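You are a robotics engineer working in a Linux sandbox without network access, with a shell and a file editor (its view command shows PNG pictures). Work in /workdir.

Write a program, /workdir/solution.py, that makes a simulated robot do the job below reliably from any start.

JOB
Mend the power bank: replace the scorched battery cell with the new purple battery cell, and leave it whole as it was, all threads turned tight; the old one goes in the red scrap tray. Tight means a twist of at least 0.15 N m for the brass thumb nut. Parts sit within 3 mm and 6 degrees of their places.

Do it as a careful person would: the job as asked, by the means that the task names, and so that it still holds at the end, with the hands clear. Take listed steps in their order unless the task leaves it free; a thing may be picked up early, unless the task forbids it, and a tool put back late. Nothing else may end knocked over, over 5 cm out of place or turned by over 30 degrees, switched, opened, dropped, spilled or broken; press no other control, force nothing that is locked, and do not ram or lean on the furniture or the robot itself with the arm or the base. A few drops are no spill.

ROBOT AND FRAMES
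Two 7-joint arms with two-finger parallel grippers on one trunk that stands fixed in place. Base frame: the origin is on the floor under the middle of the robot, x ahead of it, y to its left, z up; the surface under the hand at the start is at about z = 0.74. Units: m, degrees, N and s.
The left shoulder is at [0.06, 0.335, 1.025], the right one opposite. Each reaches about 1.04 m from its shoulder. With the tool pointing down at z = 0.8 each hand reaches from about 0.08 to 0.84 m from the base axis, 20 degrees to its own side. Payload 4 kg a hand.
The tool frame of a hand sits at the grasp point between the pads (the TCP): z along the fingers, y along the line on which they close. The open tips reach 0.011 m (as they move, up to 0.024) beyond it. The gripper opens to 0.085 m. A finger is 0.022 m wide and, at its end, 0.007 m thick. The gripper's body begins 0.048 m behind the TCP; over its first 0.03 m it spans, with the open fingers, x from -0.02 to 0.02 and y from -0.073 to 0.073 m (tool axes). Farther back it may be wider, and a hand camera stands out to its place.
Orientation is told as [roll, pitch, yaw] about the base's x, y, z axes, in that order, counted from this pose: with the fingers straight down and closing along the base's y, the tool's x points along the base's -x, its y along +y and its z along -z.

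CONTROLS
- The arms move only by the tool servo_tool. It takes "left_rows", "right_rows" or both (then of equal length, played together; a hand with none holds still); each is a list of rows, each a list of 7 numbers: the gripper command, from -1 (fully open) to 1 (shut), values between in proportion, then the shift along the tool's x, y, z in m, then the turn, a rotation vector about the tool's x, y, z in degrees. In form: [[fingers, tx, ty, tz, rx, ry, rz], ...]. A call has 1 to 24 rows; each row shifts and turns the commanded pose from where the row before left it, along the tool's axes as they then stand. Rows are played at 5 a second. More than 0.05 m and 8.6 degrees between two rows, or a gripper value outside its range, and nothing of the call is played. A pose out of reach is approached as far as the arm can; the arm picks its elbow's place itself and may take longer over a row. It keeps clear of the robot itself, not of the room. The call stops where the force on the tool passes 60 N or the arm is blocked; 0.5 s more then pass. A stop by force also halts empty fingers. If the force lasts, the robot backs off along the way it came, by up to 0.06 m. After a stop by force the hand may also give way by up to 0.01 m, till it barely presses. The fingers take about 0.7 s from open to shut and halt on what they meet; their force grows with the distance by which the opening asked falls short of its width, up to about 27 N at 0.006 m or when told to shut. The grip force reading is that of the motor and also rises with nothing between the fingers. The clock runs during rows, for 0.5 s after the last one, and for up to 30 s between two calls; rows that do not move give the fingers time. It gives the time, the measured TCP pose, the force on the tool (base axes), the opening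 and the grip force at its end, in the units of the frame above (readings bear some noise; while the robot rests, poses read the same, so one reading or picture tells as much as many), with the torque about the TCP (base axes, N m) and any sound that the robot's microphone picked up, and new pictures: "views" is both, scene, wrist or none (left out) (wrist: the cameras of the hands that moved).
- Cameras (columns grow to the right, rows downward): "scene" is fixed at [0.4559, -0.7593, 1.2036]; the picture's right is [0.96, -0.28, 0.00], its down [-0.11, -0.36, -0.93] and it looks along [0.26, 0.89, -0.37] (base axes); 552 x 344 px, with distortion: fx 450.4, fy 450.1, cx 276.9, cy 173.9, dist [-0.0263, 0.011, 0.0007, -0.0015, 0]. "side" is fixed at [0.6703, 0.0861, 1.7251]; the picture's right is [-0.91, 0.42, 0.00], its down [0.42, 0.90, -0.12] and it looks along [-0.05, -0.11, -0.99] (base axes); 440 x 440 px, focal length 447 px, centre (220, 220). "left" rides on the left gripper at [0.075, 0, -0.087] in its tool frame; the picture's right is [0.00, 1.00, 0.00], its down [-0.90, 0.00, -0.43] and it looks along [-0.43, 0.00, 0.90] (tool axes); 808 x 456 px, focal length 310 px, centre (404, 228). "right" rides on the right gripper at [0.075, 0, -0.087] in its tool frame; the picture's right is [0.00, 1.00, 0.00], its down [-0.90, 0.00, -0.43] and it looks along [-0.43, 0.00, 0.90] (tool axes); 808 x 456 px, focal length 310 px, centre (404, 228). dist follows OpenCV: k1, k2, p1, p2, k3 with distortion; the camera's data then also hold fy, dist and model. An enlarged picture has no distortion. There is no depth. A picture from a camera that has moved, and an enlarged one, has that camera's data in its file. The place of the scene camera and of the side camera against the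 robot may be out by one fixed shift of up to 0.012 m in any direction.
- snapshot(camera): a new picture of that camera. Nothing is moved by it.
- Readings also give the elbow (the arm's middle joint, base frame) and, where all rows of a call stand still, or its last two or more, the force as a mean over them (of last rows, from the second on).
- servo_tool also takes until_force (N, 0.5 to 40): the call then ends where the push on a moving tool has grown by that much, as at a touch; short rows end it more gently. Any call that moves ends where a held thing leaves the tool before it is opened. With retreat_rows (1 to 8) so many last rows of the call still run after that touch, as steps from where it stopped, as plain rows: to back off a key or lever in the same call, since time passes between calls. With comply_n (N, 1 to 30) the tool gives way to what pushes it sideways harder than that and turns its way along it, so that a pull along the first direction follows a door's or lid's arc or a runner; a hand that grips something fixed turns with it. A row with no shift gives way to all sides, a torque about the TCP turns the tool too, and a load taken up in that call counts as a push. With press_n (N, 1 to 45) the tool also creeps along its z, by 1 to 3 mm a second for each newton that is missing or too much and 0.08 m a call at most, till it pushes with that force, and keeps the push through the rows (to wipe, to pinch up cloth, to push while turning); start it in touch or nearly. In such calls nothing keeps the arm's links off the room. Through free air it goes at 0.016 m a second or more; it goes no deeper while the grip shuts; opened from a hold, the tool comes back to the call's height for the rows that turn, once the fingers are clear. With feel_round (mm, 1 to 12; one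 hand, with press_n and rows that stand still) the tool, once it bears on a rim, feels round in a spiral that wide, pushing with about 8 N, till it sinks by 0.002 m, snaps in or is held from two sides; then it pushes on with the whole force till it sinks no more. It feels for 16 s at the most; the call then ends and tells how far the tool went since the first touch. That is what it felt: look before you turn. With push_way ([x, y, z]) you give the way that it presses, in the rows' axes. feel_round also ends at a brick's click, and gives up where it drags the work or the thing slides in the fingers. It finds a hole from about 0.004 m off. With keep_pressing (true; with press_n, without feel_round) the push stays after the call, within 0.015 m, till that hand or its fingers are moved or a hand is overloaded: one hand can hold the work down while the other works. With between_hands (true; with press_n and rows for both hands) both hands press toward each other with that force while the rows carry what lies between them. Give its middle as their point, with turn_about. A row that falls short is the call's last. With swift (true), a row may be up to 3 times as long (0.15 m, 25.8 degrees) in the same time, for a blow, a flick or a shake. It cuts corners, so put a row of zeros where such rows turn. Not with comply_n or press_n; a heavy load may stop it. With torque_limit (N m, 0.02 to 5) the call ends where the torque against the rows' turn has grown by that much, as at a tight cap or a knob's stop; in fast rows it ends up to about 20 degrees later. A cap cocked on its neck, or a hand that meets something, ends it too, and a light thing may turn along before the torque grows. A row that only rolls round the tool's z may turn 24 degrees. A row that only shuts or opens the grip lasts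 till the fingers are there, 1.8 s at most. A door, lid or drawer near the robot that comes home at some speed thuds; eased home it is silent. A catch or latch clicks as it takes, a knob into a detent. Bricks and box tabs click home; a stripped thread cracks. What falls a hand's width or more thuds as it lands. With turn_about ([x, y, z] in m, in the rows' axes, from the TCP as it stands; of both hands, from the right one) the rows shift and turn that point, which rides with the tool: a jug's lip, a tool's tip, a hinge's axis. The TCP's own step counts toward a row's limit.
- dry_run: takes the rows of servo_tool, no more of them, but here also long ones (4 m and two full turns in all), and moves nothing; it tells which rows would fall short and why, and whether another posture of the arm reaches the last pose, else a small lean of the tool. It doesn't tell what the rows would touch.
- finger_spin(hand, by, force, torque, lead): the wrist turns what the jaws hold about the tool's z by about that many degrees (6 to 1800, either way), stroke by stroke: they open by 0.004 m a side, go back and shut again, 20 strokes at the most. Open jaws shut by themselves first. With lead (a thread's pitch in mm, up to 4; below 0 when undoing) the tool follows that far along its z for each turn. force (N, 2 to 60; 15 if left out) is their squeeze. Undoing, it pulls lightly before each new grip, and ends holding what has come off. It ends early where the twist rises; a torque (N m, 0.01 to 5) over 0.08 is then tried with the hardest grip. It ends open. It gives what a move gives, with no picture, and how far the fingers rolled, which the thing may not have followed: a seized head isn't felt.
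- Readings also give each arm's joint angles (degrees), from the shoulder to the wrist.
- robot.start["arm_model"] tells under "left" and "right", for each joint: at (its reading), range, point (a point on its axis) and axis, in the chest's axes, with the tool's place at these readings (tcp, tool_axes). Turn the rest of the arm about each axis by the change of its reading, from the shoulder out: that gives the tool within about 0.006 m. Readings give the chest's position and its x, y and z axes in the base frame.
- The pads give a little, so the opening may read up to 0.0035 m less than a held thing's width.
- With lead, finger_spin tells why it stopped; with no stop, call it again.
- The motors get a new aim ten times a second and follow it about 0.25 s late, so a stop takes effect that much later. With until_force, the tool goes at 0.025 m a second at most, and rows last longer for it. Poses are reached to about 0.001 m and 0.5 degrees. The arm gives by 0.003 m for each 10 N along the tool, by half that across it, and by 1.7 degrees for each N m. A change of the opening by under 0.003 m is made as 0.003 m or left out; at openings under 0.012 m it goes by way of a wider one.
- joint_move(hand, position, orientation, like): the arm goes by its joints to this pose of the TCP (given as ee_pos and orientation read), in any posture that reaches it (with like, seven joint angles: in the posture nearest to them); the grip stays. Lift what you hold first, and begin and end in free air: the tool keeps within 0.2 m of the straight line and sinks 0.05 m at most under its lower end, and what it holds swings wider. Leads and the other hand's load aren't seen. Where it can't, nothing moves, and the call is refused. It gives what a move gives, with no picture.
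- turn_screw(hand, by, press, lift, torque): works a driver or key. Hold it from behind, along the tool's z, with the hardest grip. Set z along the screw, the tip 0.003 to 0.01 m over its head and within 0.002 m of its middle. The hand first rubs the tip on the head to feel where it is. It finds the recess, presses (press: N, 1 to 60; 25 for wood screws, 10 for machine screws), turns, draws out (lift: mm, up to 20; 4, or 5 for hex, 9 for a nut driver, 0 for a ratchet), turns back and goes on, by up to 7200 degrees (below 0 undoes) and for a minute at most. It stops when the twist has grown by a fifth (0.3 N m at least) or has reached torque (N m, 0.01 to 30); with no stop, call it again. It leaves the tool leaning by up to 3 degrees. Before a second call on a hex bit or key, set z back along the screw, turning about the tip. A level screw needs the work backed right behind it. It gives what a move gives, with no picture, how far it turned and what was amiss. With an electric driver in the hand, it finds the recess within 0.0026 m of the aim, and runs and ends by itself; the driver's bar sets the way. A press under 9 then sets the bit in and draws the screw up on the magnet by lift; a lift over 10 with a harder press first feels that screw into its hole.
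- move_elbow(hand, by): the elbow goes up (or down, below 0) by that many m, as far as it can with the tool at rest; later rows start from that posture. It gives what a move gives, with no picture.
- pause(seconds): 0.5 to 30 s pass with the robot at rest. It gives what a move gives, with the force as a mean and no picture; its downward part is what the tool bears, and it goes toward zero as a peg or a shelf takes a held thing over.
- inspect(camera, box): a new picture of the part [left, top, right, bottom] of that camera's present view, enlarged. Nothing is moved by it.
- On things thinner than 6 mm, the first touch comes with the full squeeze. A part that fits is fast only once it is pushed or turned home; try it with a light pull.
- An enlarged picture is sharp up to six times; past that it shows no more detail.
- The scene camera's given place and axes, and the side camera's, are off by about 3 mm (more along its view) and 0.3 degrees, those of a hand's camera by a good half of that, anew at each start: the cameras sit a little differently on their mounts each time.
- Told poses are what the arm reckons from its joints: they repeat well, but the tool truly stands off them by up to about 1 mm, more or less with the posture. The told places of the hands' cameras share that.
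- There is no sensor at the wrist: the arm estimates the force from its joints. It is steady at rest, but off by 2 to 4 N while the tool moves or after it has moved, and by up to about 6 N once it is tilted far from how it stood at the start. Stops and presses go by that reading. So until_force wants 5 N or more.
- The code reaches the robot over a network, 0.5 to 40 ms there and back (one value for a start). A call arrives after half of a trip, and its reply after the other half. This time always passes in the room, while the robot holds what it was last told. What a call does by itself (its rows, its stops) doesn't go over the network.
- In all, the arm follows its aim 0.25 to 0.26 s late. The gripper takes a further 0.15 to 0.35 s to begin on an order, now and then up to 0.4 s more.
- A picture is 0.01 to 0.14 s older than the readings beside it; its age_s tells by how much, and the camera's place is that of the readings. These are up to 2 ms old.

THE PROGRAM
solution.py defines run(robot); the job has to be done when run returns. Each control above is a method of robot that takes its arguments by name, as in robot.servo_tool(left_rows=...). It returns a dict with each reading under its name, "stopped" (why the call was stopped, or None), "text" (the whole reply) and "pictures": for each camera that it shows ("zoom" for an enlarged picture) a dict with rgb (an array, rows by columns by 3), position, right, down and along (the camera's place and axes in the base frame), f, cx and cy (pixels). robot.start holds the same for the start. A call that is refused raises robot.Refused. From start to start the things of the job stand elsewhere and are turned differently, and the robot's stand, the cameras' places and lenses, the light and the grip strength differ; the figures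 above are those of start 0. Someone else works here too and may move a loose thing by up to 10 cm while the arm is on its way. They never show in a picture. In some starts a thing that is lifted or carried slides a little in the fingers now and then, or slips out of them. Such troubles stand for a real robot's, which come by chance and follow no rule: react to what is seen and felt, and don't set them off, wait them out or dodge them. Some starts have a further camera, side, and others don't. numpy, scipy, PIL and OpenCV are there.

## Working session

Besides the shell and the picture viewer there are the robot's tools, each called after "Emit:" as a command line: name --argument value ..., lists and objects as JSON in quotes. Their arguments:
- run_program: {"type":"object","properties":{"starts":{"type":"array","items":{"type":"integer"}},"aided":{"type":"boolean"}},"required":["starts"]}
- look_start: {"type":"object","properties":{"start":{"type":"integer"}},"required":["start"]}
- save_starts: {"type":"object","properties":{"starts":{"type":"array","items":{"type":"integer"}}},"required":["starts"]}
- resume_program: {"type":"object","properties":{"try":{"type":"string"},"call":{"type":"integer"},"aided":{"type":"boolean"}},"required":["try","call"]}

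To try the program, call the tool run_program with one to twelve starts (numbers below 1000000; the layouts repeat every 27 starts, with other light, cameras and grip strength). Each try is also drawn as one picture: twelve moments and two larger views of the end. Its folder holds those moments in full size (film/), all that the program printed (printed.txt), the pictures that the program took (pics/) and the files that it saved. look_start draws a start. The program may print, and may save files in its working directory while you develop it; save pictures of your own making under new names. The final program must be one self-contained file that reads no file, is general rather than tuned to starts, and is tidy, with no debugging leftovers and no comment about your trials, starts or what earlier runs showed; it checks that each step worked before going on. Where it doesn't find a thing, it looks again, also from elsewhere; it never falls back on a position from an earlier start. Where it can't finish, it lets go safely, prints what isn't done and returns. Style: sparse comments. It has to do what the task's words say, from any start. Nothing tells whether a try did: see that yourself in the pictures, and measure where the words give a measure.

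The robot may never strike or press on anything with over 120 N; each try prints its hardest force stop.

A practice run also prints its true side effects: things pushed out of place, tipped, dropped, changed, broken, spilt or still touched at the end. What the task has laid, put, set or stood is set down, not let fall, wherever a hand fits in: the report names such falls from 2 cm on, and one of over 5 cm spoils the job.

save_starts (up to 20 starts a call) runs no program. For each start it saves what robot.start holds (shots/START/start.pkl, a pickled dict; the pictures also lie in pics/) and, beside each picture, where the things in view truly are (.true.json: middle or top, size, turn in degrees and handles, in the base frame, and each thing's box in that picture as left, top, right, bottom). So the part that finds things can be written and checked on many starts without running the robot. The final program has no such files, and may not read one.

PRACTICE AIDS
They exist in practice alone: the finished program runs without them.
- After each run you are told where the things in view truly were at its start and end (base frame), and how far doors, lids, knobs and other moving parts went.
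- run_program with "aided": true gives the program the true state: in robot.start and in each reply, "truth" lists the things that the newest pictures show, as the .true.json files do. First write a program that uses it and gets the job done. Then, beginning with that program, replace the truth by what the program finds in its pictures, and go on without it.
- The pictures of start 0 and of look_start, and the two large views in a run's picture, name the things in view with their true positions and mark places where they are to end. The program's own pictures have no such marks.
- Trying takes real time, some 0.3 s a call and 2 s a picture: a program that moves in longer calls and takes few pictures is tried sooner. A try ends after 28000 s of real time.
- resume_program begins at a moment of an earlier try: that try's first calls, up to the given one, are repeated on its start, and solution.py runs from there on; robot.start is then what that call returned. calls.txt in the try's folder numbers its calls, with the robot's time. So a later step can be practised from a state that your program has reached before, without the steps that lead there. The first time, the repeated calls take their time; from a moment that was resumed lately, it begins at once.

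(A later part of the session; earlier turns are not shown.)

Emit:
run_program --starts '[5,21,0,7]' --aided true

```text
start 5: the program ran to its end; ended at 1032 s after 480 calls; force stops 0; side effects: none; picture: runs/018_start5/film.png
truly, at the start (base frame, m): power bank cover middle [0.655, 0.01, 0.766], turned -90.0 degrees; purple battery cell middle [0.653, -0.22, 0.754], turned -97.0 degrees; brass thumb nut middle [0.655, 0.131, 0.79], turned -90.0 degrees; brass thumb nut middle [0.655, -0.111, 0.79], turned -90.0 degrees; red scrap tray inside top [0.737, 0.2, 0.749], turned -90.0 degrees; cell cradle middle [0.725, -0.19, 0.75], turned -90.0 degrees; power bank middle [0.655, 0.01, 0.77], turned -90.0 degrees; blue work mat middle [0.665, 0.01, 0.742], turned -90.0 degrees; red scrap tray middle [0.737, 0.2, 0.758], turned -90.0 degrees
truly, at the end (base frame, m): power bank cover middle [0.654, 0.011, 0.766], turned -90.0 degrees; purple battery cell middle [0.654, 0.01, 0.758], turned -90.0 degrees; brass thumb nut middle [0.653, 0.131, 0.79], turned -149.0 degrees; brass thumb nut middle [0.654, -0.111, 0.79], turned -135.0 degrees; red scrap tray inside top [0.737, 0.2, 0.749], turned -90.0 degrees; cell cradle middle [0.725, -0.19, 0.75], turned -90.0 degrees; red scrap tray middle [0.737, 0.2, 0.758], turned -90.0 degrees
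Setback: the fingers missed the board
Done: the new cell is in, the bank is shut tight and the scorched cell lies in the tray.

start 21: the program ran to its end; ended at 1061 s after 504 calls; force stops 0; side effects: none; picture: runs/018_start21/film.png
truly, at the start (base frame, m): power bank cover middle [0.605, -0.04, 0.766], turned -90.0 degrees; purple battery cell middle [0.608, -0.24, 0.754], turned -70.0 degrees; brass thumb nut middle [0.605, 0.081, 0.79], turned -90.0 degrees; brass thumb nut middle [0.605, -0.161, 0.79], turned -90.0 degrees; red scrap tray inside top [0.687, 0.15, 0.749], turned -90.0 degrees; cell cradle middle [0.675, -0.24, 0.75], turned -90.0 degrees; power bank middle [0.605, -0.04, 0.77], turned -90.0 degrees; blue work mat middle [0.615, -0.04, 0.742], turned -90.0 degrees; red scrap tray middle [0.687, 0.15, 0.758], turned -90.0 degrees
truly, at the end (base frame, m): power bank cover middle [0.604, -0.04, 0.766], turned -90.0 degrees; purple battery cell middle [0.605, -0.039, 0.758], turned -90.0 degrees; brass thumb nut middle [0.605, 0.082, 0.79], turned -171.0 degrees; brass thumb nut middle [0.605, -0.16, 0.79], turned -117.0 degrees; scorched battery cell middle [0.688, 0.152, 0.758], turned -120.0 degrees; red scrap tray inside top [0.687, 0.15, 0.749], turned -90.0 degrees; cell cradle middle [0.675, -0.24, 0.75], turned -90.0 degrees; red scrap tray middle [0.687, 0.15, 0.758], turned -90.0 degrees
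Setback: the nut does not go into its place
Done: the new cell is in, the bank is shut tight and the scorched cell lies in the tray.

start 0: the program ran to its end; ended at 1140 s after 560 calls; force stops 0; side effects: none; picture: runs/018_start0/film.png
truly, at the start (base frame, m): power bank cover middle [0.655, -0.04, 0.766], turned -90.0 degrees; purple battery cell middle [0.851, -0.23, 0.749], turned -125.0 degrees; brass thumb nut middle [0.655, 0.081, 0.79], turned -90.0 degrees; brass thumb nut middle [0.655, -0.161, 0.79], turned -90.0 degrees; red scrap tray inside top [0.737, 0.15, 0.749], turned -90.0 degrees; power bank middle [0.655, -0.04, 0.77], turned -90.0 degrees; cell cradle middle [0.725, -0.24, 0.75], turned -90.0 degrees; blue work mat middle [0.665, -0.04, 0.742], turned -90.0 degrees; red scrap tray middle [0.737, 0.15, 0.758], turned -90.0 degrees
truly, at the end (base frame, m): power bank cover middle [0.655, -0.04, 0.766], turned -90.0 degrees; purple battery cell middle [0.655, -0.04, 0.758], turned -90.0 degrees; brass thumb nut middle [0.655, 0.081, 0.79], turned -176.0 degrees; brass thumb nut middle [0.656, -0.161, 0.79], turned -121.0 degrees; scorched battery cell middle [0.735, 0.149, 0.758], turned -90.0 degrees; red scrap tray inside top [0.737, 0.15, 0.749], turned -90.0 degrees; cell cradle middle [0.726, -0.24, 0.75], turned -90.0 degrees
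Setback: the new cell does not go into its place
Setback: the new cell does not go into its place
Done: the new cell is in, the bank is shut tight and the scorched cell lies in the tray.

start 7: the program ran to its end; ended at 1044 s after 494 calls; force stops 0; side effects: none; picture: runs/018_start7/film.png
truly, at the start (base frame, m): power bank cover middle [0.605, -0.04, 0.766], turned -90.0 degrees; purple battery cell middle [0.592, -0.199, 0.754], turned 7.0 degrees; brass thumb nut middle [0.605, 0.081, 0.79], turned -90.0 degrees; brass thumb nut middle [0.605, -0.161, 0.79], turned -90.0 degrees; red scrap tray inside top [0.709, 0.073, 0.749], turned -61.0 degrees; power bank middle [0.605, -0.04, 0.77], turned -90.0 degrees; red scrap tray middle [0.709, 0.073, 0.758], turned -61.0 degrees; blue work mat middle [0.615, -0.04, 0.742], turned -90.0 degrees; cell cradle middle [0.675, -0.24, 0.75], turned -90.0 degrees
truly, at the end (base frame, m): power bank cover middle [0.605, -0.04, 0.766], turned -91.0 degrees; purple battery cell middle [0.605, -0.04, 0.758], turned -91.0 degrees; brass thumb nut middle [0.607, 0.081, 0.79], turned -158.0 degrees; brass thumb nut middle [0.603, -0.161, 0.79], turned -129.0 degrees; scorched battery cell middle [0.708, 0.07, 0.758], turned -91.0 degrees; red scrap tray inside top [0.709, 0.073, 0.749], turned -61.0 degrees; cell cradle middle [0.675, -0.24, 0.75], turned -90.0 degrees
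Done: the new cell is in, the bank is shut tight and the scorched cell lies in the tray.
```

```bash
cd /workdir; rm -rf old/src_018; cp -r src old/src_018; cat > f.sh <<'EOF'
#!/bin/bash
sed -E 's/ +/ /g; s/\[ /[/g; s/ \]/]/g; s/ [0-9.]+s$//; s/servo_ //; s/moved \[[^]]*\]//; s/nominal \[[^]]*\]//; s/stopped in row ([0-9]+) \((left|right) hand\):/r\1/; s/ q7 [-0-9.]+//; s/\{.until_force.: ([0-9]+)\}/u\1/; s/^\[([0-9]+) [0-9.]+\]/\1/; s/ play [0-9]+//; s/ pic \[[^]]*\]//' | cut -c1-${1:-170}
EOF
chmod +x f.sh; for s in 5 21 0 7; do echo == $s; awk '/>> load_cell/{f=1} f' runs/018_start$s/log.txt | awk '/>> bring_home/{n=$0} /place \[/{p=1} /held \[/{h=1} /-> lower/{if(h)print n, $0; h=0} /-> off_seat/{print}' | sed -E 's/\[[^]]*\]//g; s/ +/ /g; s/>> bring_home //; s/-> //' | tr '\n' ';'; echo; done; grep -B14 '!! close_on the fingers missed' runs/018_start5/log.txt | ./f.sh
```

```text
== 5
 new cell lower -5.88; off_seat 0.45; retainer lower -0.72; off_seat 1.86; board lower -0.07; off_seat 1.35; cover lower 0.2; off_seat 3.68; nut lower 1.24; off_seat 1.28; nut lower 2.22; off_seat 2.65;
== 21
 new cell lower -5.51; off_seat 0.95; retainer lower 0.51; off_seat 0.77; board lower -0.06; off_seat 1.32; cover lower 0.34; off_seat 0.88; nut lower 0.26; off_seat 1.03; nut lower 7.8; nut lower 7.72; nut lower 2.43; nut lower 1.27; off_seat 1.4;
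== 0
 new cell lower 4.58; new cell lower 5.17; new cell lower -0.98; new cell lower 4.36; new cell lower 8.94; new cell lower -0.58; new cell lower -5.52; off_seat 0.64; retainer lower 0.08; off_seat 1.61; board lower 0.44; off_seat 0.8; cover lower 0.08; off_seat 3.47; nut lower 0.28; off_seat 0.74; nut lower 1.41; off_seat 2.48;
== 7
 new cell lower -5.57; off_seat 0.26; retainer lower -0.54; off_seat 1.11; board lower 0.25; off_seat 1.55; cover lower 0.45; off_seat 0.66; nut lower 1.02; off_seat 0.95; nut lower -0.74; off_seat 1.3;
150 -> lower -0.72
151 L 1 [578.8 -67.1 781.1] [0.0, 0.0, -89.7] F [0.4, 0.1, 3.1] gap 51.1 
152 L 4 [579.4 -67.4 831.] [0.1, -0.1, -89.7] F [-0.2, 0.1, 1.7] gap 51.1 
153 fit#40 cover score 1.00 [579.3 -79.24 744.56 0.1 -0.02 0.37]  ERR [0.3 0.7 0.1] yaw 0.4 tilt 0
153 >> take_off board
153 >> close_on board
153 >> choose_grip board
153 grip 6.4 left [0. -0. 25.97 180. 0. -0.] 37
154 L 1 [578.4 -66.8 831.] [0.0, -0.1, -89.7] F [-0.7, -0.7, 2.2] gap 37.1 
155 L 14 [655.3 10.3 850.1] [-0.2, -0.1, -179.7] F [-1.2, 1.0, 1.6] gap 37.1 
157 fit#41 bank score 0.77 [653.65 9.98 744.75 0.02 0.39 0.42]  ERR [-0.2 -0. -0.7] yaw 0.4 tilt 0
158 L 3 [653.5 9.8 824.7] [-0.2, -0.1, -179.6] F [0.1, -0.2, 3.0] gap 37.1 
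159 L 9 u6 [653.5 9.8 799.3] [-0.2, -0.2, -179.6] F [-1.9, 1.9, 2.7] gap 37.1 
160 L 1 [654.8 8.6 802.5] [-0.1, 0.0, -179.6] F [0.2, 1.1, 6.4] gap 0.0 
160 !! close_on the fingers missed the board
```

View /workdir/runs/018_start5/film.png

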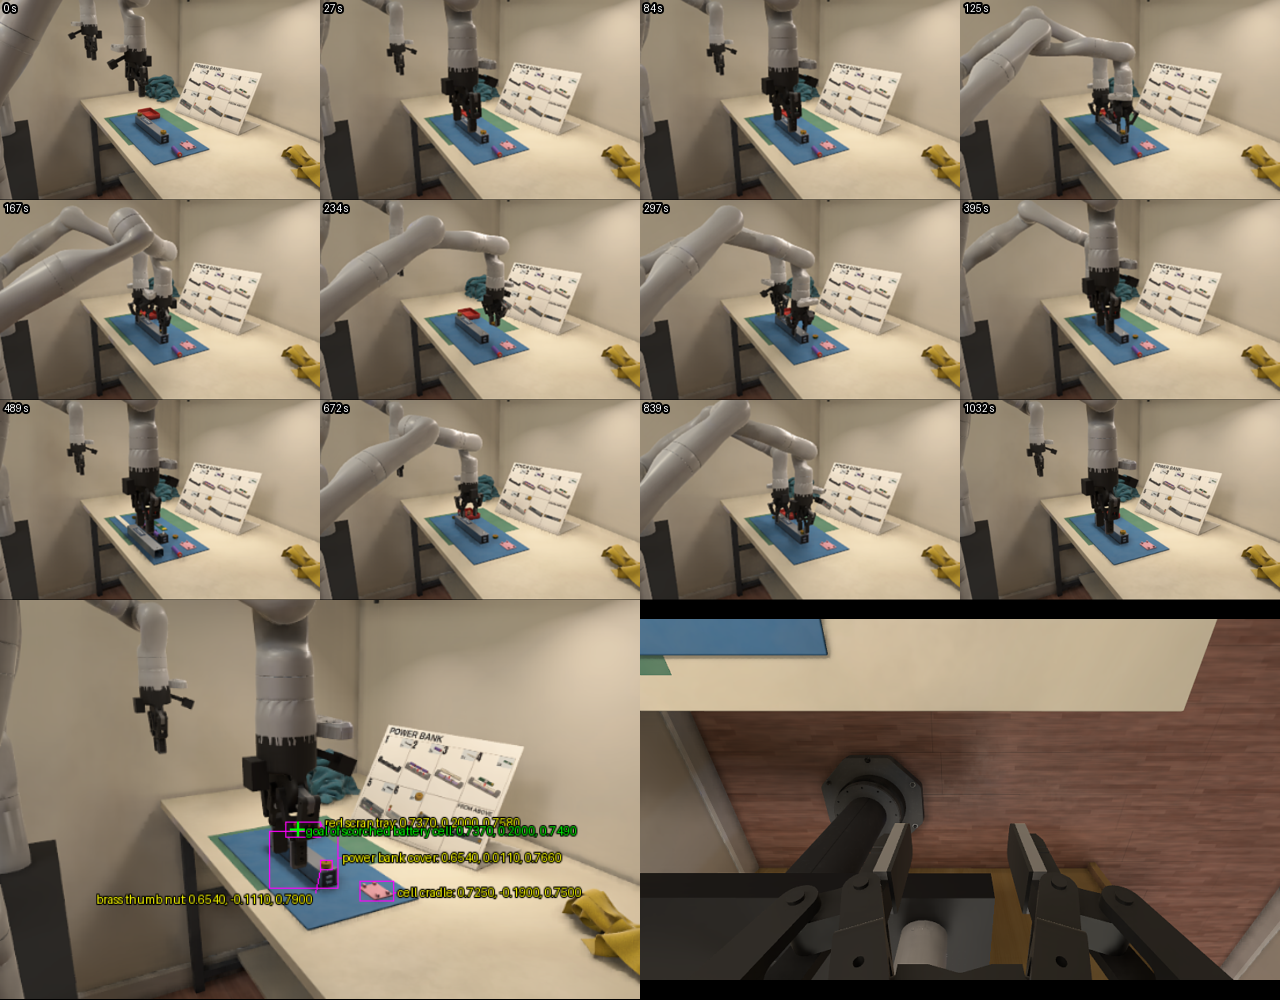

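```bash
cd /workdir && ls && wc -l src/*.py && tail -c 1500 runs/018_start5/log.txt
```

```text
bb.py
build.sh
dev.py
dev_old.py
e1.py
e2.py
e3.py
ed.py
f.sh
fake.py
lg.sh
lib0.py
lib1.py
m1.py
m2.py
m3.py
m4.py
m5.py
m6.py
m7.py
m8.py
m9.py
mont.py
mounts.pkl
old
pics
refit_all.py
runs
rv.py
shots
solution.py
src
st.py
start0
stop1.py
summ.py
t1.py
v1.py
v2.py
  102 src/a_geom.py
  119 src/b_shape.py
  172 src/c_parts.py
  195 src/d_view.py
  187 src/e_hand.py
  102 src/f_things.py
  268 src/g_bench.py
  483 src/h_job.py
   95 src/z_debug.py
 1723 total
6]    L servo_ 1  [652.4 131.7 815.7] [0.2, 0.0, 159.6] F [0.5, 1.7, 3.7] gap 34.7 q7 1.3    
[ 471  975.3]    L servo_ 1  [652.4 131.5 816.1] [0.2, 0.1, 159.6] F [0.4, 1.7, 3.7] gap 35.1 q7 1.3    
[ 472  976.4]    L servo_ 1  [652.6 131.9 816.2] [0.2, 0.1, 159.6] F [0.6, 2.3, 3.6] gap 24.2 q7 1.3    
[ 473 1020.2]    L finger 0 {'by': 1080} [653.3 131.7 814.4] [-0.2, 0.1, 67.6] F [0.0, 0.6, 2.0] Tz 0.04 gap 35.9 q7 82.3 the twist at the wrist rose to the torque asked for  451.0 
[ 474 1021.5]    L servo_ 4  [653.  131.9 864.8] [-0.2, 0.1, 67.5] F [1.2, 1.2, 1.4] gap 35.9 q7 83.2    
[ 474 1021.5] >> off_seat nut left
[ 476 1021.5] fit#92 nut pic [82, 81] play 6 score 0.94 [653.3  131.9  782.86  -0.02   0.04   1.22] moved [ 0.55 -1.37 -1.14 -0.02  0.04  0.69] ERR [ 0.3  0.9 -0.6] yaw 60.2 tilt 0 0.1s
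[ 476 1021.5] fit#93 cover pic [81, 82] play 9 score 0.98 [653.95  12.29 745.53   0.04   0.19   0.46] moved [ 0.09  0.03 -3.47  0.04  0.19 -0.08] ERR [ 0.   1.3 -3. ] yaw 0.5 tilt 0 0.2s
[ 476 1021.5]    -> off_seat 2.65
[ 477 1023.0]    R servo_ 1  [654.6 -73.7 786.2] [-0.2, -4.9, 90.4] F [1.0, -1.7, 0.4] gap 50.3 q7 -90.7    
[ 478 1024.3]    R servo_ 4  [654.4 -73.8 836.6] [-0.2, -4.9, 90.4] F [2.8, -0.1, 0.2] gap 50.3 q7 -92.5    
[ 478 1024.3] >> stand_back
[ 479 1028.3]    L servo_ 17  [438.9 399.3 980.3] [0.2, 0.2, -179.7] F [0.6, 0.1, 3.4] gap 35.9 q7 11.3    
[ 480 1031.8]    R servo_ 14  [ 439.2 -400.3  978.8] [-0.1, 0.1, 179.9] F [3.6, -0.7, 0.2] gap 50.3 q7 18.2    
```

```bash
cd /workdir && cat src/a_geom.py src/b_*.py
```

```text
"""Swap the scorched cell of the power bank for the new one and close the bank again.

Every thing is found in the hand cameras by fitting its edges. Shapes are given in mm in the
thing's own frame: x across, y along (the cells' plus ends point to -y), z up.
"""
import collections
import copy
import functools
import itertools

import cv2
import numpy as np
from scipy.spatial.transform import Rotation

MM = 0.001
MAT_Z, TABLE_Z = 0.745, 0.74
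X, Y, Z = np.eye(3)


class Setback(Exception):
    """A step went wrong and may be tried again."""


class Failed(Exception):
    """The job cannot go on."""


# ---------------------------------------------------------------- poses

def pose(position=(0, 0, 0), axes=np.eye(3)):
    T = np.eye(4)
    T[:3, :3], T[:3, 3] = axes, position
    return T


def turn(axis, degrees):
    return pose(axes=Rotation.from_rotvec(np.radians(degrees) * np.asarray(axis, float)).as_matrix())


def shift(x=0.0, y=0.0, z=0.0):
    """A shift given in mm."""
    return pose(np.array([x, y, z], float) * MM)


def twist(v):
    return pose(v[:3], Rotation.from_rotvec(v[3:]).as_matrix())


def untwist(T):
    return np.r_[T[:3, 3], Rotation.from_matrix(T[:3, :3]).as_rotvec()]


def inv(T):
    return pose(-T[:3, :3].T @ T[:3, 3], T[:3, :3].T)


def apply(T, points):
    return np.asarray(points) @ T[:3, :3].T + T[:3, 3]


def wrap(degrees):
    return (degrees + 180) % 360 - 180


def yaw_of(T):
    """Heading of a thing or a hand, from its y axis."""
    return np.degrees(np.arctan2(-T[0, 1], T[1, 1]))


def tilt_of(T):
    return np.degrees(np.arccos(np.clip(T[2, 2], -1, 1)))


def level(x, y, z, yaw=0.0):
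    return pose((x, y, z)) @ turn(Z, yaw)


def levelled(T):
    return level(*T[:3, 3], yaw_of(T))


def raised(T, mm):
    return shift(z=mm) @ T


def at_least(T, height):
    return raised(T, max(0, height - T[2, 3]) / MM)


def distance(A, B):
    return np.linalg.norm(A[:3, 3] - B[:3, 3]) / MM


def height_over(A, B):
    return (A[2, 3] - B[2, 3]) / MM


def spread(mm, degrees):
    return np.r_[np.broadcast_to(mm, 3) * MM, np.radians(np.broadcast_to(degrees, 3))]


DOWN = turn(Y, 180)


# ---------------------------------------------------------------- shapes

class Shape:
    """Edges and colours to look for, and the solid boxes that take up room."""

    def __init__(self, spacing=2.5):
        self.spacing = spacing
        self.marks = np.zeros((0, 5, 3))  # point, tangent, normals of the two faces that meet there, size of the detail
        self.solids = np.zeros((0, 2, 3))
        self.rods, self.patches = [], []

    def _add(self, points, tangents, face=(0, 0, 0), other_face=None, size=100):
        columns = np.broadcast_arrays(points * MM, tangents, face, face if other_face is None else other_face, size * MM)
        self.marks = np.vstack([self.marks, np.stack(columns, 1)])

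    def line(self, a, b, spacing=None, **details):
        a, b = np.array(a, float), np.array(b, float)
        length = np.linalg.norm(b - a)
        n = max(2, int(length / (spacing or self.spacing)))
        self._add(a + np.outer((np.arange(n) + 1) / (n + 1), b - a), (b - a) / length, **details)

    def rect(self, xs, ys, z, spacing=None):
        size = min(np.ptp(xs), np.ptp(ys))
        for x in xs:
            self.line((x, ys[0], z), (x, ys[1], z), spacing, size=size)
        for y in ys:
            self.line((xs[0], y, z), (xs[1], y, z), min(spacing or self.spacing, 1.5), size=size)

    def ring(self, centre, radius, n=16):
        t = np.arange(n)[:, None] * 2 * np.pi / n
        self._add(centre + radius * (np.cos(t) * X + np.sin(t) * Y), np.cos(t) * Y - np.sin(t) * X, size=1.6 * radius)

    def hoop(self, centre, radius, end=0):
        """A circle round a cylinder that lies along y; end tells which way its end face looks."""
        t = np.arange(28)[:, None] * np.pi / 14
        out = np.cos(t) * X + np.sin(t) * Z
        self._add(centre + radius * out, np.cos(t) * Z - np.sin(t) * X, out, end * Y if end else out, 1.2 * radius)

    def rod(self, a, b, radius, n):
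        """A cylinder, whose outline depends on the eye."""
        self.rods.append((np.linspace(a, b, n) * MM, radius * MM))

    def solid(self, xs, ys, zs):
        self.solids = np.vstack([self.solids, np.sort([xs, ys, zs]).T[None] * MM])

    def box(self, xs, ys, zs, spacing=None):
        self.solid(xs, ys, zs)
        self.rect(xs, ys, zs[1], spacing)

    def patch(self, colour, xs, ys, z):
        self.patches.append((colour, np.array([(x, y, z) for x in xs for y in ys]) * MM))

    def carrying(self, other, offset):
        """This shape with another on it, of which the crosswise edges count."""
        shape, marks = copy.copy(self), other.marks[np.abs(other.marks[:, 1, 1]) < 0.3]
        marks[:, 0] += offset
        shape.marks, shape.solids = np.vstack([self.marks, marks]), np.vstack([self.solids, other.solids + offset])
        return shape

    def bounds(self):
        return self.solids[:, 0].min(0), self.solids[:, 1].max(0)

    def corners(self):
        return np.array(list(itertools.product(*zip(*self.bounds()))))

    def edges(self, eye, finest):
        """Points and tangents of the edges that face an eye, but for details under an angle."""
        ray = eye - self.marks[:, 0]
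        shown = np.einsum("nfk,nk->nf", self.marks[:, 2:4], ray).max(1) >= 0
        shown &= self.marks[:, 4, 0] > finest * np.linalg.norm(ray, axis=1)
        points, tangents = [self.marks[shown, 0]], [self.marks[shown, 1]]
        for axis, radius in self.rods:
            t = (axis[-1] - axis[0]) / np.linalg.norm(axis[-1] - axis[0])
            out = eye - axis[0]
            out -= (out @ t) * t
            c = min(radius / np.linalg.norm(out), 1)
            out /= np.linalg.norm(out)
            for side in (-1, 1):
                points.append(axis + radius * (c * out + side * np.sqrt(1 - c * c) * np.cross(t, out)))
                tangents.append(np.tile(t, (len(axis), 1)))
        return np.vstack(points), np.vstack(tangents)

    def hides(self, points, eye, margin):
        ray = (eye - points)[:, None]
        ray = np.where(np.abs(ray) < 1e-9, 1e-9, ray)
        t0 = (self.solids[:, 0] - margin - points[:, None]) / ray
        t1 = (self.solids[:, 1] + margin - points[:, None]) / ray
        enter, leave = np.minimum(t0, t1).max(2), np.maximum(t0, t1).min(2)
        return ((enter < leave) & (leave > 0) & (enter < 1)).any(1)

    def skin(self, spacing=9 * MM):
        """Points along the edges of the solids."""
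        points = []
        for low, high in self.solids:
            for k in range(3):
                ticks = [(a, b) for a, b in zip(low, high)]
                ticks[k] = np.linspace(low[k], high[k], 2 + int((high[k] - low[k]) / spacing))
                points += itertools.product(*ticks)
        return np.unique(np.array(points), axis=0)

    def gap_to(self, points):
        """Signed distance of points (own frame) from the solids."""
        gaps = np.full(points.shape[:-1], 1.0)
        for low, high in self.solids:
            d = np.maximum(low - points, points - high)
            gaps = np.minimum(gaps, np.linalg.norm(np.maximum(d, 0), axis=-1) + np.minimum(d.max(-1), 0))
        return gaps


def block(xs, ys, zs):
    shape = Shape()
    shape.solid(xs, ys, zs)
    return shape


def both(half):
    return -half, half
```

```bash
cd /workdir && cat src/c_*.py src/d_*.py
```

```text
# ---------------------------------------------------------------- the things of the job (mm)

SLOTS, PIN_Y, STUD_Y = (-71, 0, 71), 35.5, 121
CELL_Z, CELL_RADIUS, PLATE_Z, DIVIDER_Z = 13.25, 9.3, 4, 22.75
MARK_X, MARK_Y, MARK_Z = -14.5, 13.07, 4.45
NUT_Z, THREAD_LENGTH, PITCH = 39, 5, 0.8


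def cell_shape(colour):
    shape = Shape()
    shape.rod((0, -30, 0), (0, 29, 0), CELL_RADIUS, 26)
    shape.hoop((0, -32.8, 0), 3.42, -1)
    shape.hoop((0, -31.9, 0), 8.6, -1)
    shape.hoop((0, -24.35, 0), CELL_RADIUS)
    shape.hoop((0, 31.9, 0), 9.2, 1)
    shape.solid(both(8.9), both(31), both(2.2))
    shape.solid(both(2.2), both(31), both(8.9))
    shape.solid(both(6.4), both(31), both(6.4))
    shape.patch(colour, (-3, 3), (-16, -2, 3, 18, 24), 5)
    if colour == "purple":
        shape.patch("red", (-2.5, 0, 2.5), (-28,), 7.8)
    return shape


def base_shape(filled):
    """The bank's base, with sound cells in the slots named."""
    shape = Shape(1.5)
    shape.box(both(20.07), both(134), (0, PLATE_Z - 0.8), 4)
    for k in (-1, 1):
        shape.box(both(16.87), (k * 105.15, k * 133.8), (0, 35.4), 2)
        shape.box(both(12.93), (k * PIN_Y - 1.9, k * PIN_Y + 1.9), (0, DIVIDER_Z))
        shape.ring((0, k * PIN_Y, 33.75), 0.88, 8)
        shape.rod((0, k * STUD_Y, 38.5), (0, k * STUD_Y, 46), 2.5, 6)
        shape.solid(both(1.7), (k * STUD_Y - 1.7, k * STUD_Y + 1.7), (0, 49))
        shape.solid(both(0.7), (k * PIN_Y - 0.7, k * PIN_Y + 0.7), (0, 33.75))
        shape.patch("dark", both(9), (k * 111, k * 128), 35.4)
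    for slot in SLOTS:
        for i, j in itertools.product((-1, 1), repeat=2):
            shape.box((i * 9.33, i * 11.32), (slot + j * 19.1, slot + j * 31.33), (0, 15.6), 3)
            corner = np.array([MARK_X + i * 0.9, slot - MARK_Y + j * 0.9, MARK_Z])
            shape.line(corner, corner + 2.3 * i * X, size=1.6)
            shape.line(corner, corner + 2.3 * j * Y, size=1.6)
        shape.rect((MARK_X - 0.9, MARK_X + 0.9), (slot + MARK_Y - 3.2, slot + MARK_Y + 3.2), MARK_Z)
        if slot in filled:
            shape.rod((0, slot - 28, CELL_Z), (0, slot + 29, CELL_Z), CELL_RADIUS + 0.1, 24)
            for y, end in ((-31.35, -1), (-24.2, 0), (31.95, 1)):
                shape.hoop((0, slot + y, CELL_Z), CELL_RADIUS + 0.1, end)
            shape.solid(both(8.8), (slot - 31, slot + 31), (0, CELL_Z + 2))
            shape.solid(both(6.4), (slot - 31, slot + 31), (0, CELL_Z + 6.4))
    return shape


def cover_shape():
    shape = Shape(4)
    shape.box(both(20.1), both(134), (0, 35))
    shape.rect(both(12.8), (0.15, 89.6), 35.6)
    for k in (-1, 1):
        shape.ring((0, k * STUD_Y, 35), 3.25, 10)
    shape.patch("dark", (-11, -1, 11), (3, 87), 35)
    shape.patch("light", both(8), (-20, -55, -90), 35)
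    return shape


def retainer_shape():
    shape = Shape(3)
    shape.box(both(12.15), both(102.5), (0, 6))
    for k in (-1, 1):
        shape.ring((0, k * PIN_Y, 6), 2.42, 16)
    shape.patch("light", both(7), (-92, -75, -55, -20, 20, 55, 75, 92), 6)
    return shape


def board_shape():
    shape = Shape(2)
    shape.box(both(15.1), both(65), (0, 1.6))
    shape.box(both(13.05), both(12.95), (0, 6.6))
    shape.box(both(10.4), (-62.2, -47.9), (0, 5.85))
    for k in (-1, 1):
        shape.ring((0, k * PIN_Y, 1.6), 2.45, 12)
    shape.patch("green", both(9), (-42, -25, 25, 40), 1.6)
    shape.patch("yellow", both(5), (-58, -53), 5.85)
    return shape


def nut_shape():
    shape = Shape(1.6)
    corners = [12.62 * np.array([np.cos(a), np.sin(a), 0]) for a in np.arange(13) * np.pi / 6]
    for a, b in zip(corners, corners[1:]):
        shape.line(a + 13 * Z, b + 13 * Z)
        shape.line(a + 4.1 * Z, b + 4.1 * Z, 3, face=a + b)
    shape.ring((0, 0, 13), 2.74)
    shape.solid(both(11.7), both(4), (4.1, 13))
    shape.solid(both(4), both(11.7), (4.1, 13))
    shape.solid(both(8.7), both(8.7), (4.1, 13))
    shape.solid(both(5), both(5), (0, 13))
    shape.patch("yellow", both(6), both(6), 13)
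    return shape


def stud_shape():
    """A stud's end as it stands out of the cover, from the cover's top."""
    shape = Shape()
    shape.rod((0, 0, 2), (0, 0, 7.5), 2.5, 10)
    shape.ring((0, 0, 10), 1.55, 16)
    shape.solid(both(1.7), both(1.7), (0, 10))
    return shape


def tray_shape():
    shape = Shape(3)
    for k in (-1, 1):
        shape.line((k * 39.5, -50, 25), (k * 39.5, 50, 25))
        shape.line((-30, k * 59.5, 25), (30, k * 59.5, 25), 2)
        shape.solid((k * 35, k * 39.5), both(59.5), (0, 25))
        shape.solid(both(39.5), (k * 55, k * 59.5), (0, 25))
    shape.patch("red", (-27, 0, 27), (-46, -15, 15, 46), 18)
    return shape


def cradle_shape():
    shape = Shape(2)
    shape.box(both(22), both(30), (0, 3))
    for i, j in itertools.product((-1, 1), repeat=2):
        shape.solid((i * 8, i * 18), (j * 18, j * 27), (0, 11))
    shape.patch("pink", (-15, 0, 15), (-12, 0, 12), 3)
    return shape


def mat_shape():
    shape = Shape(6)
    shape.box(both(125), both(260), (-5, 0))
    shape.patch("blue", both(110), np.linspace(-245, 245, 9), 0)
    return shape


def tip_reach(gap):
    """How far the fingertips stand beyond the TCP at an opening."""
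    return np.sqrt(57.15 ** 2 - (gap / 2 - 4.9) ** 2) - 32.8


@functools.lru_cache(None)
def finger_shape(gap):
    shape, inner, tip = Shape(), gap / 2, tip_reach(gap)
    for k in (-1, 1):
        shape.solid(both(11), (k * inner, k * (inner + 7)), (tip - 38, tip))
        shape.solid(both(8), (k * inner, k * (inner + 12)), (tip - 36, tip - 5))
        shape.solid(both(14), (k * inner, k * (inner + 22)), (tip - 50, tip - 36))
        shape.solid(both(20), (k * (inner / 2 + 5), k * (inner / 2 + 58)), (-85, tip - 47))
    shape.solid(both(20), both(40), (-85, -50))
    return shape


@functools.lru_cache(None)
def hand_points(gap):
    """Points on the fingers, the wrist and the camera, in the tool frame."""
    wrist, camera = block(both(40), both(40), (-250, -85)), block((50, 100), both(62), (-130, -74))
    return np.vstack([finger_shape(gap).skin(12 * MM), wrist.skin(40 * MM), camera.skin(30 * MM)])


def fingertip_shape(gap):
    """The outline of the open fingertips as the hand's camera sees it."""
    shape, tip = Shape(1), tip_reach(gap) + 0.9
    for k in (-1, 1):
        y = k * (gap / 2 + 0.5)
        shape.line((-7.4, y, tip), (6.4, y, tip))
        shape.line((-11.5, y, tip - 5), (-11.5, y, tip - 33), 2)
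        shape.line((10.5, y + k * 6.4, tip - 4), (10.5, y + k * 6.4, tip - 12))
        shape.line((9.5, y + k * 2, tip - 2.15), (9.5, y + k * 6, tip - 2.15), 0.5)
    shape.solid(both(20), both(40), (-85, -50))
    return shape


# ---------------------------------------------------------------- pictures and edge fitting

FINEST = 4.5  # pixels
COLOURS = {  # ranges of hue, saturation and value
    "blue": ((190, 228), (0.28, 1), (0.1, 1)),
    "purple": ((238, 300), (0.18, 1), (0.12, 1)),
    "red": ((-20, 14), (0.45, 1), (0.2, 1)),
    "pink": ((-40, 14), (0.12, 0.45), (0.35, 1)),
    "brown": ((14, 42), (0.3, 1), (0.1, 0.8)),
    "yellow": ((25, 75), (0.3, 1), (0.2, 1)),
    "green": ((100, 180), (0.12, 1), (0.1, 1)),
    "light": ((-40, 320), (0, 0.33), (0.22, 1)),
    "dark": ((-40, 320), (0, 1), (0, 0.5)),
}


class View:
    """A picture with its camera's pose, and the things known to stand in the way."""

    def __init__(self, picture, camera, blockers=()):
        self.rgb, self.camera, self.blockers = picture["rgb"], camera, list(blockers)
        self.f, self.centre = picture["f"], np.array([picture["cx"], picture["cy"]]) - 0.5
        self.size = np.array(self.rgb.shape[1::-1])
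        tone = cv2.GaussianBlur(16 * np.sqrt(self.rgb.astype(np.float32) + 6), (0, 0), 0.8)
        self.gx = cv2.Sobel(tone, -1, 1, 0, scale=1 / 8)
        self.gy = cv2.Sobel(tone, -1, 0, 1, scale=1 / 8)
        self.grain = max(0.25, float(np.median(np.linalg.norm(self.gx[::4, ::4], axis=2))))
        self.hsv = cv2.cvtColor(cv2.GaussianBlur(self.rgb.astype(np.float32) / 255, (0, 0), 1), cv2.COLOR_RGB2HSV)
        self.hsv[..., 0] -= 360 * (self.hsv[..., 0] > 320)
        self._maps = {}

    def project(self, points):
        q = apply(inv(self.camera), points)
        return q[..., :2] / np.maximum(q[..., 2:], 1e-3) * self.f + self.centre

    def pixels(self, points):
        """Rows and columns in a map with a blank border."""
        uv = np.clip(self.project(points) + 1.5, 0, self.size + 1).astype(np.int32)
        return uv[..., 1], uv[..., 0]

    def scale(self, point):
        """Pixels to the mm at a point."""
        return self.f * MM / max(apply(inv(self.camera), point)[2], 0.03)

    def clear(self, points, others=()):
        uv = self.project(points)
        seen = ((uv > 4) & (uv < self.size - 5)).all(1)
        for shape, T in [*self.blockers, *others]:
            seen &= ~shape.hides(apply(inv(T), points), apply(inv(T), self.camera[:3, 3]), 1.2 * MM)
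        return seen

    def edges(self, shape, T, others=(), anywhere=False):
        """The shape's edge points in sight (own frame), their normals in the picture, and which run along y."""
        eye = apply(inv(T), self.camera[:3, 3])
        points, tangents = shape.edges(eye, FINEST / self.f)
        seen = ~shape.hides(points, eye, -0.25 * MM) & (anywhere or self.clear(apply(T, points), others))
        points, tangents = points[seen], tangents[seen]
        t = self.project(apply(T, points + tangents * 1e-4)) - self.project(apply(T, points))
        t /= np.linalg.norm(t, axis=1, keepdims=True) + 1e-12
        return points, np.c_[-t[:, 1], t[:, 0]], np.abs(tangents[:, 1]) > 0.72

    def mask(self, colour):
        if colour not in self._maps:
            low, high = np.array(COLOURS[colour]).T
            mask = ((self.hsv >= low) & (self.hsv <= high)).all(2)
            if colour == "yellow":
                mask |= self.hsv[..., 2] > 0.9
            self._maps[colour] = np.pad(mask, 1)
        return self._maps[colour]

    def share(self, colour, points):
        return float(self.mask(colour)[self.pixels(points)].mean())

    def colour_match(self, shape, T, others=()):
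        """The share of the shape's patches in sight that have their colours; None if none is in sight."""
        shares = []
        for colour, points in shape.patches:
            points = apply(T, points)
            seen = self.clear(points, others)
            if seen.sum() >= 0.4 * len(seen):
                shares.append(min(1, self.share(colour, points[seen]) * (1.6 if colour == "brown" else 1)))
        return float(np.mean(shares)) if shares else None

    def edge_maps(self, blur):
        """How clearly an edge runs near each pixel, for eight directions."""
        if blur not in self._maps:
            xx, xy, yy = ((a * b).sum(2) for a, b in ((self.gx, self.gx), (self.gx, self.gy), (self.gy, self.gy)))
            maps = []
            for a in np.arange(8) * np.pi / 8:
                across = np.maximum((xx - yy) * np.cos(2 * a) + 2 * xy * np.sin(2 * a), 0)
                m = across ** 2 / ((xx + yy + 1e-6) * (xx + yy + (4 * self.grain) ** 2))
                m = cv2.dilate(m.astype(np.float32), np.ones((blur, blur), np.uint8))
                maps.append(np.pad(cv2.GaussianBlur(m, (0, 0), 0.4 * blur), 1))
            self._maps[blur] = np.array(maps)
        return self._maps[blur]

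    def nearest_edges(self, uv, normals, reach):
        """Offsets along the normals to the best edge within reach, and whether there is one."""
        steps = np.linspace(-reach, reach, 2 * int(2 * reach) + 3)
        along = np.c_[normals[:, 1], -normals[:, 0]]
        across = sideways = 0
        for k in (-1.5, 0, 1.5):
            at = ((uv + k * along)[:, None] + steps[:, None] * normals[:, None]).astype(np.float32)
            gx, gy = (cv2.remap(g, at[..., 0], at[..., 1], cv2.INTER_CUBIC, borderMode=cv2.BORDER_REPLICATE)
                      for g in (self.gx, self.gy))
            across = across + (gx * normals[:, :1, None] + gy * normals[:, 1:, None]) / 3
            sideways = sideways + (gx * along[:, :1, None] + gy * along[:, 1:, None]) / 3
        m, sideways = np.linalg.norm(across, axis=2), np.linalg.norm(sideways, axis=2)
        mid = m[:, 1:-1]
        peak = (mid > m[:, :-2]) & (mid >= m[:, 2:]) & (mid > 2.5 * self.grain) & (mid > 2 * sideways[:, 1:-1])
        merit = peak * np.sqrt(mid) * np.exp(-0.8 * (steps[1:-1] / reach) ** 2)
        i, best = np.arange(len(uv)), merit.argmax(1) + 1
        a, b, c = m[i, best - 1], m[i, best], m[i, best + 1]
        fraction = np.clip(0.5 * (a - c) / np.minimum(a - 2 * b + c, -1e-6), -0.5, 0.5)
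        return steps[best] + fraction * (steps[1] - steps[0]), merit.max(1) > 0


def search(shape, T, view, axis, play, swing, step, others=(), taken=()):
    """The pose that matches edges and colours best, on a grid of shifts across an axis and turns about it."""
    maps = view.edge_maps(2 * int(0.5 * step * view.scale(T[:3, 3]) + 0.3) + 1)
    ticks = step * MM * np.arange(-(play // step), play // step + 1)
    grid = np.array(list(itertools.product(ticks, ticks))) @ np.delete(np.eye(3), np.abs(axis).argmax(), 0)
    moves = (grid @ T[:3, :3].T)[:, None]
    bias = -0.04 * np.linalg.norm(grid, axis=1) / (play * MM)
    for point in taken:
        bias -= np.linalg.norm((T[:3, 3] + moves[:, 0] - point)[:, :2], axis=1) < 15 * MM
    stride = np.degrees(1.3 * step * MM / np.linalg.norm(shape.marks[:, 0], axis=1).max())
    wide, best = play > 30, (-np.inf, T)
    patches = [(colour, points[wide | view.clear(apply(T, points), others)]) for colour, points in shape.patches]
    for angle in np.linspace(-swing, swing, 2 * int(np.ceil(swing / stride)) + 1):
        turned = T @ turn(axis, angle)
        points, normals, lengthwise = view.edges(shape, turned, others, wide)
        direction = np.round(np.arctan2(normals[:, 1], normals[:, 0]) / np.pi * 8).astype(int) % 8
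        score = bias - 0.02 * abs(angle) / max(swing, 1)
        for group in map(np.flatnonzero, (lengthwise, ~lengthwise)):
            if len(group) > 3:
                group = group[::1 + len(group) // (36 if wide else 120)]
                score = score + maps[(direction[group], *view.pixels(apply(turned, points[group]) + moves))].mean(1) / 2
        for colour, points in patches:
            if len(points):
                score = score + view.mask(colour)[view.pixels(apply(turned, points) + moves)].mean(1) * 0.6 / len(patches)
        if score.max() > best[0]:
            best = score.max(), T @ pose(grid[score.argmax()]) @ turn(axis, angle)
    return best[1]


def refine(shape, T, views, slack, others=(), anchor=None):
    """Fit the pose to the nearest edges. Returns it with the share of edge points that were met."""
    anchor = T if anchor is None else anchor
    for reach in (1.6, 1.1, 0.7, 0.5, 0.5):
        matches, groups, hits = [], [], []
        for view in views:
            points, normals, lengthwise = view.edges(shape, T, others)
            if len(points):
                scale = view.scale(apply(T, points).mean(0))
                uv = view.project(apply(T, points))
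                offset, found = view.nearest_edges(uv, normals, max(1.5, reach * scale))
                target = (uv * normals).sum(1) + offset
                matches.append((view, points[found], normals[found], target[found], max(0.45, 0.2 * reach * scale)))
                groups += list(lengthwise)
                hits += list(found)
        if sum(hits) < 10:
            return T, 0.0

        def misfit(P):
            return np.concatenate([((v.project(apply(P, p)) * n).sum(1) - t) / s for v, p, n, t, s in matches])

        for _ in range(4):
            r = misfit(T)
            J = np.array([(misfit(T @ twist(1e-6 * e)) - r) / 1e-6 for e in np.eye(6)]).T
            w = 0.25 / (1 + (r / 1.5) ** 2) ** 2
            away = untwist(inv(anchor) @ T)
            T = T @ twist(-np.linalg.solve((J.T * w) @ J + np.diag(slack ** -2.0), (J.T * w) @ r + away / slack ** 2))
    groups, hits = np.array(groups), np.array(hits)
    hits[hits] = np.abs(misfit(T)) < 2.5
    return T, min(hits[group].sum() / max(group.sum(), 8) for group in (groups, ~groups))


def fit(shape, T, views, play, swing, slack, axis=Z, others=(), taken=()):
    """Find a shape within play (mm) and swing (degrees) of a pose. Returns its pose and a score from 0 to 1."""
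    guess, step = T, np.clip(play / 10, 0.7, 4)
    while True:
        T = search(shape, T, views[0], axis, play, swing, step, others, taken)
        if step < 1.1:
            break
        play, step = 1.6 * step, max(0.7, step / 2.5)
        swing = min(swing, np.degrees(1.3 * play * MM / np.linalg.norm(shape.marks[:, 0], axis=1).max()))
    results = []
    for start in (T,) if len(taken) or distance(T, guess) > 12 else (T, guess):
        T, met = refine(shape, start, views, slack, others)
        colours = views[0].colour_match(shape, T, others)
        results.append((T, met if colours is None else min(met, 1.5 * colours ** 2)))
    return results[-1] if results[-1][1] > results[0][1] + 0.05 else results[0]
```

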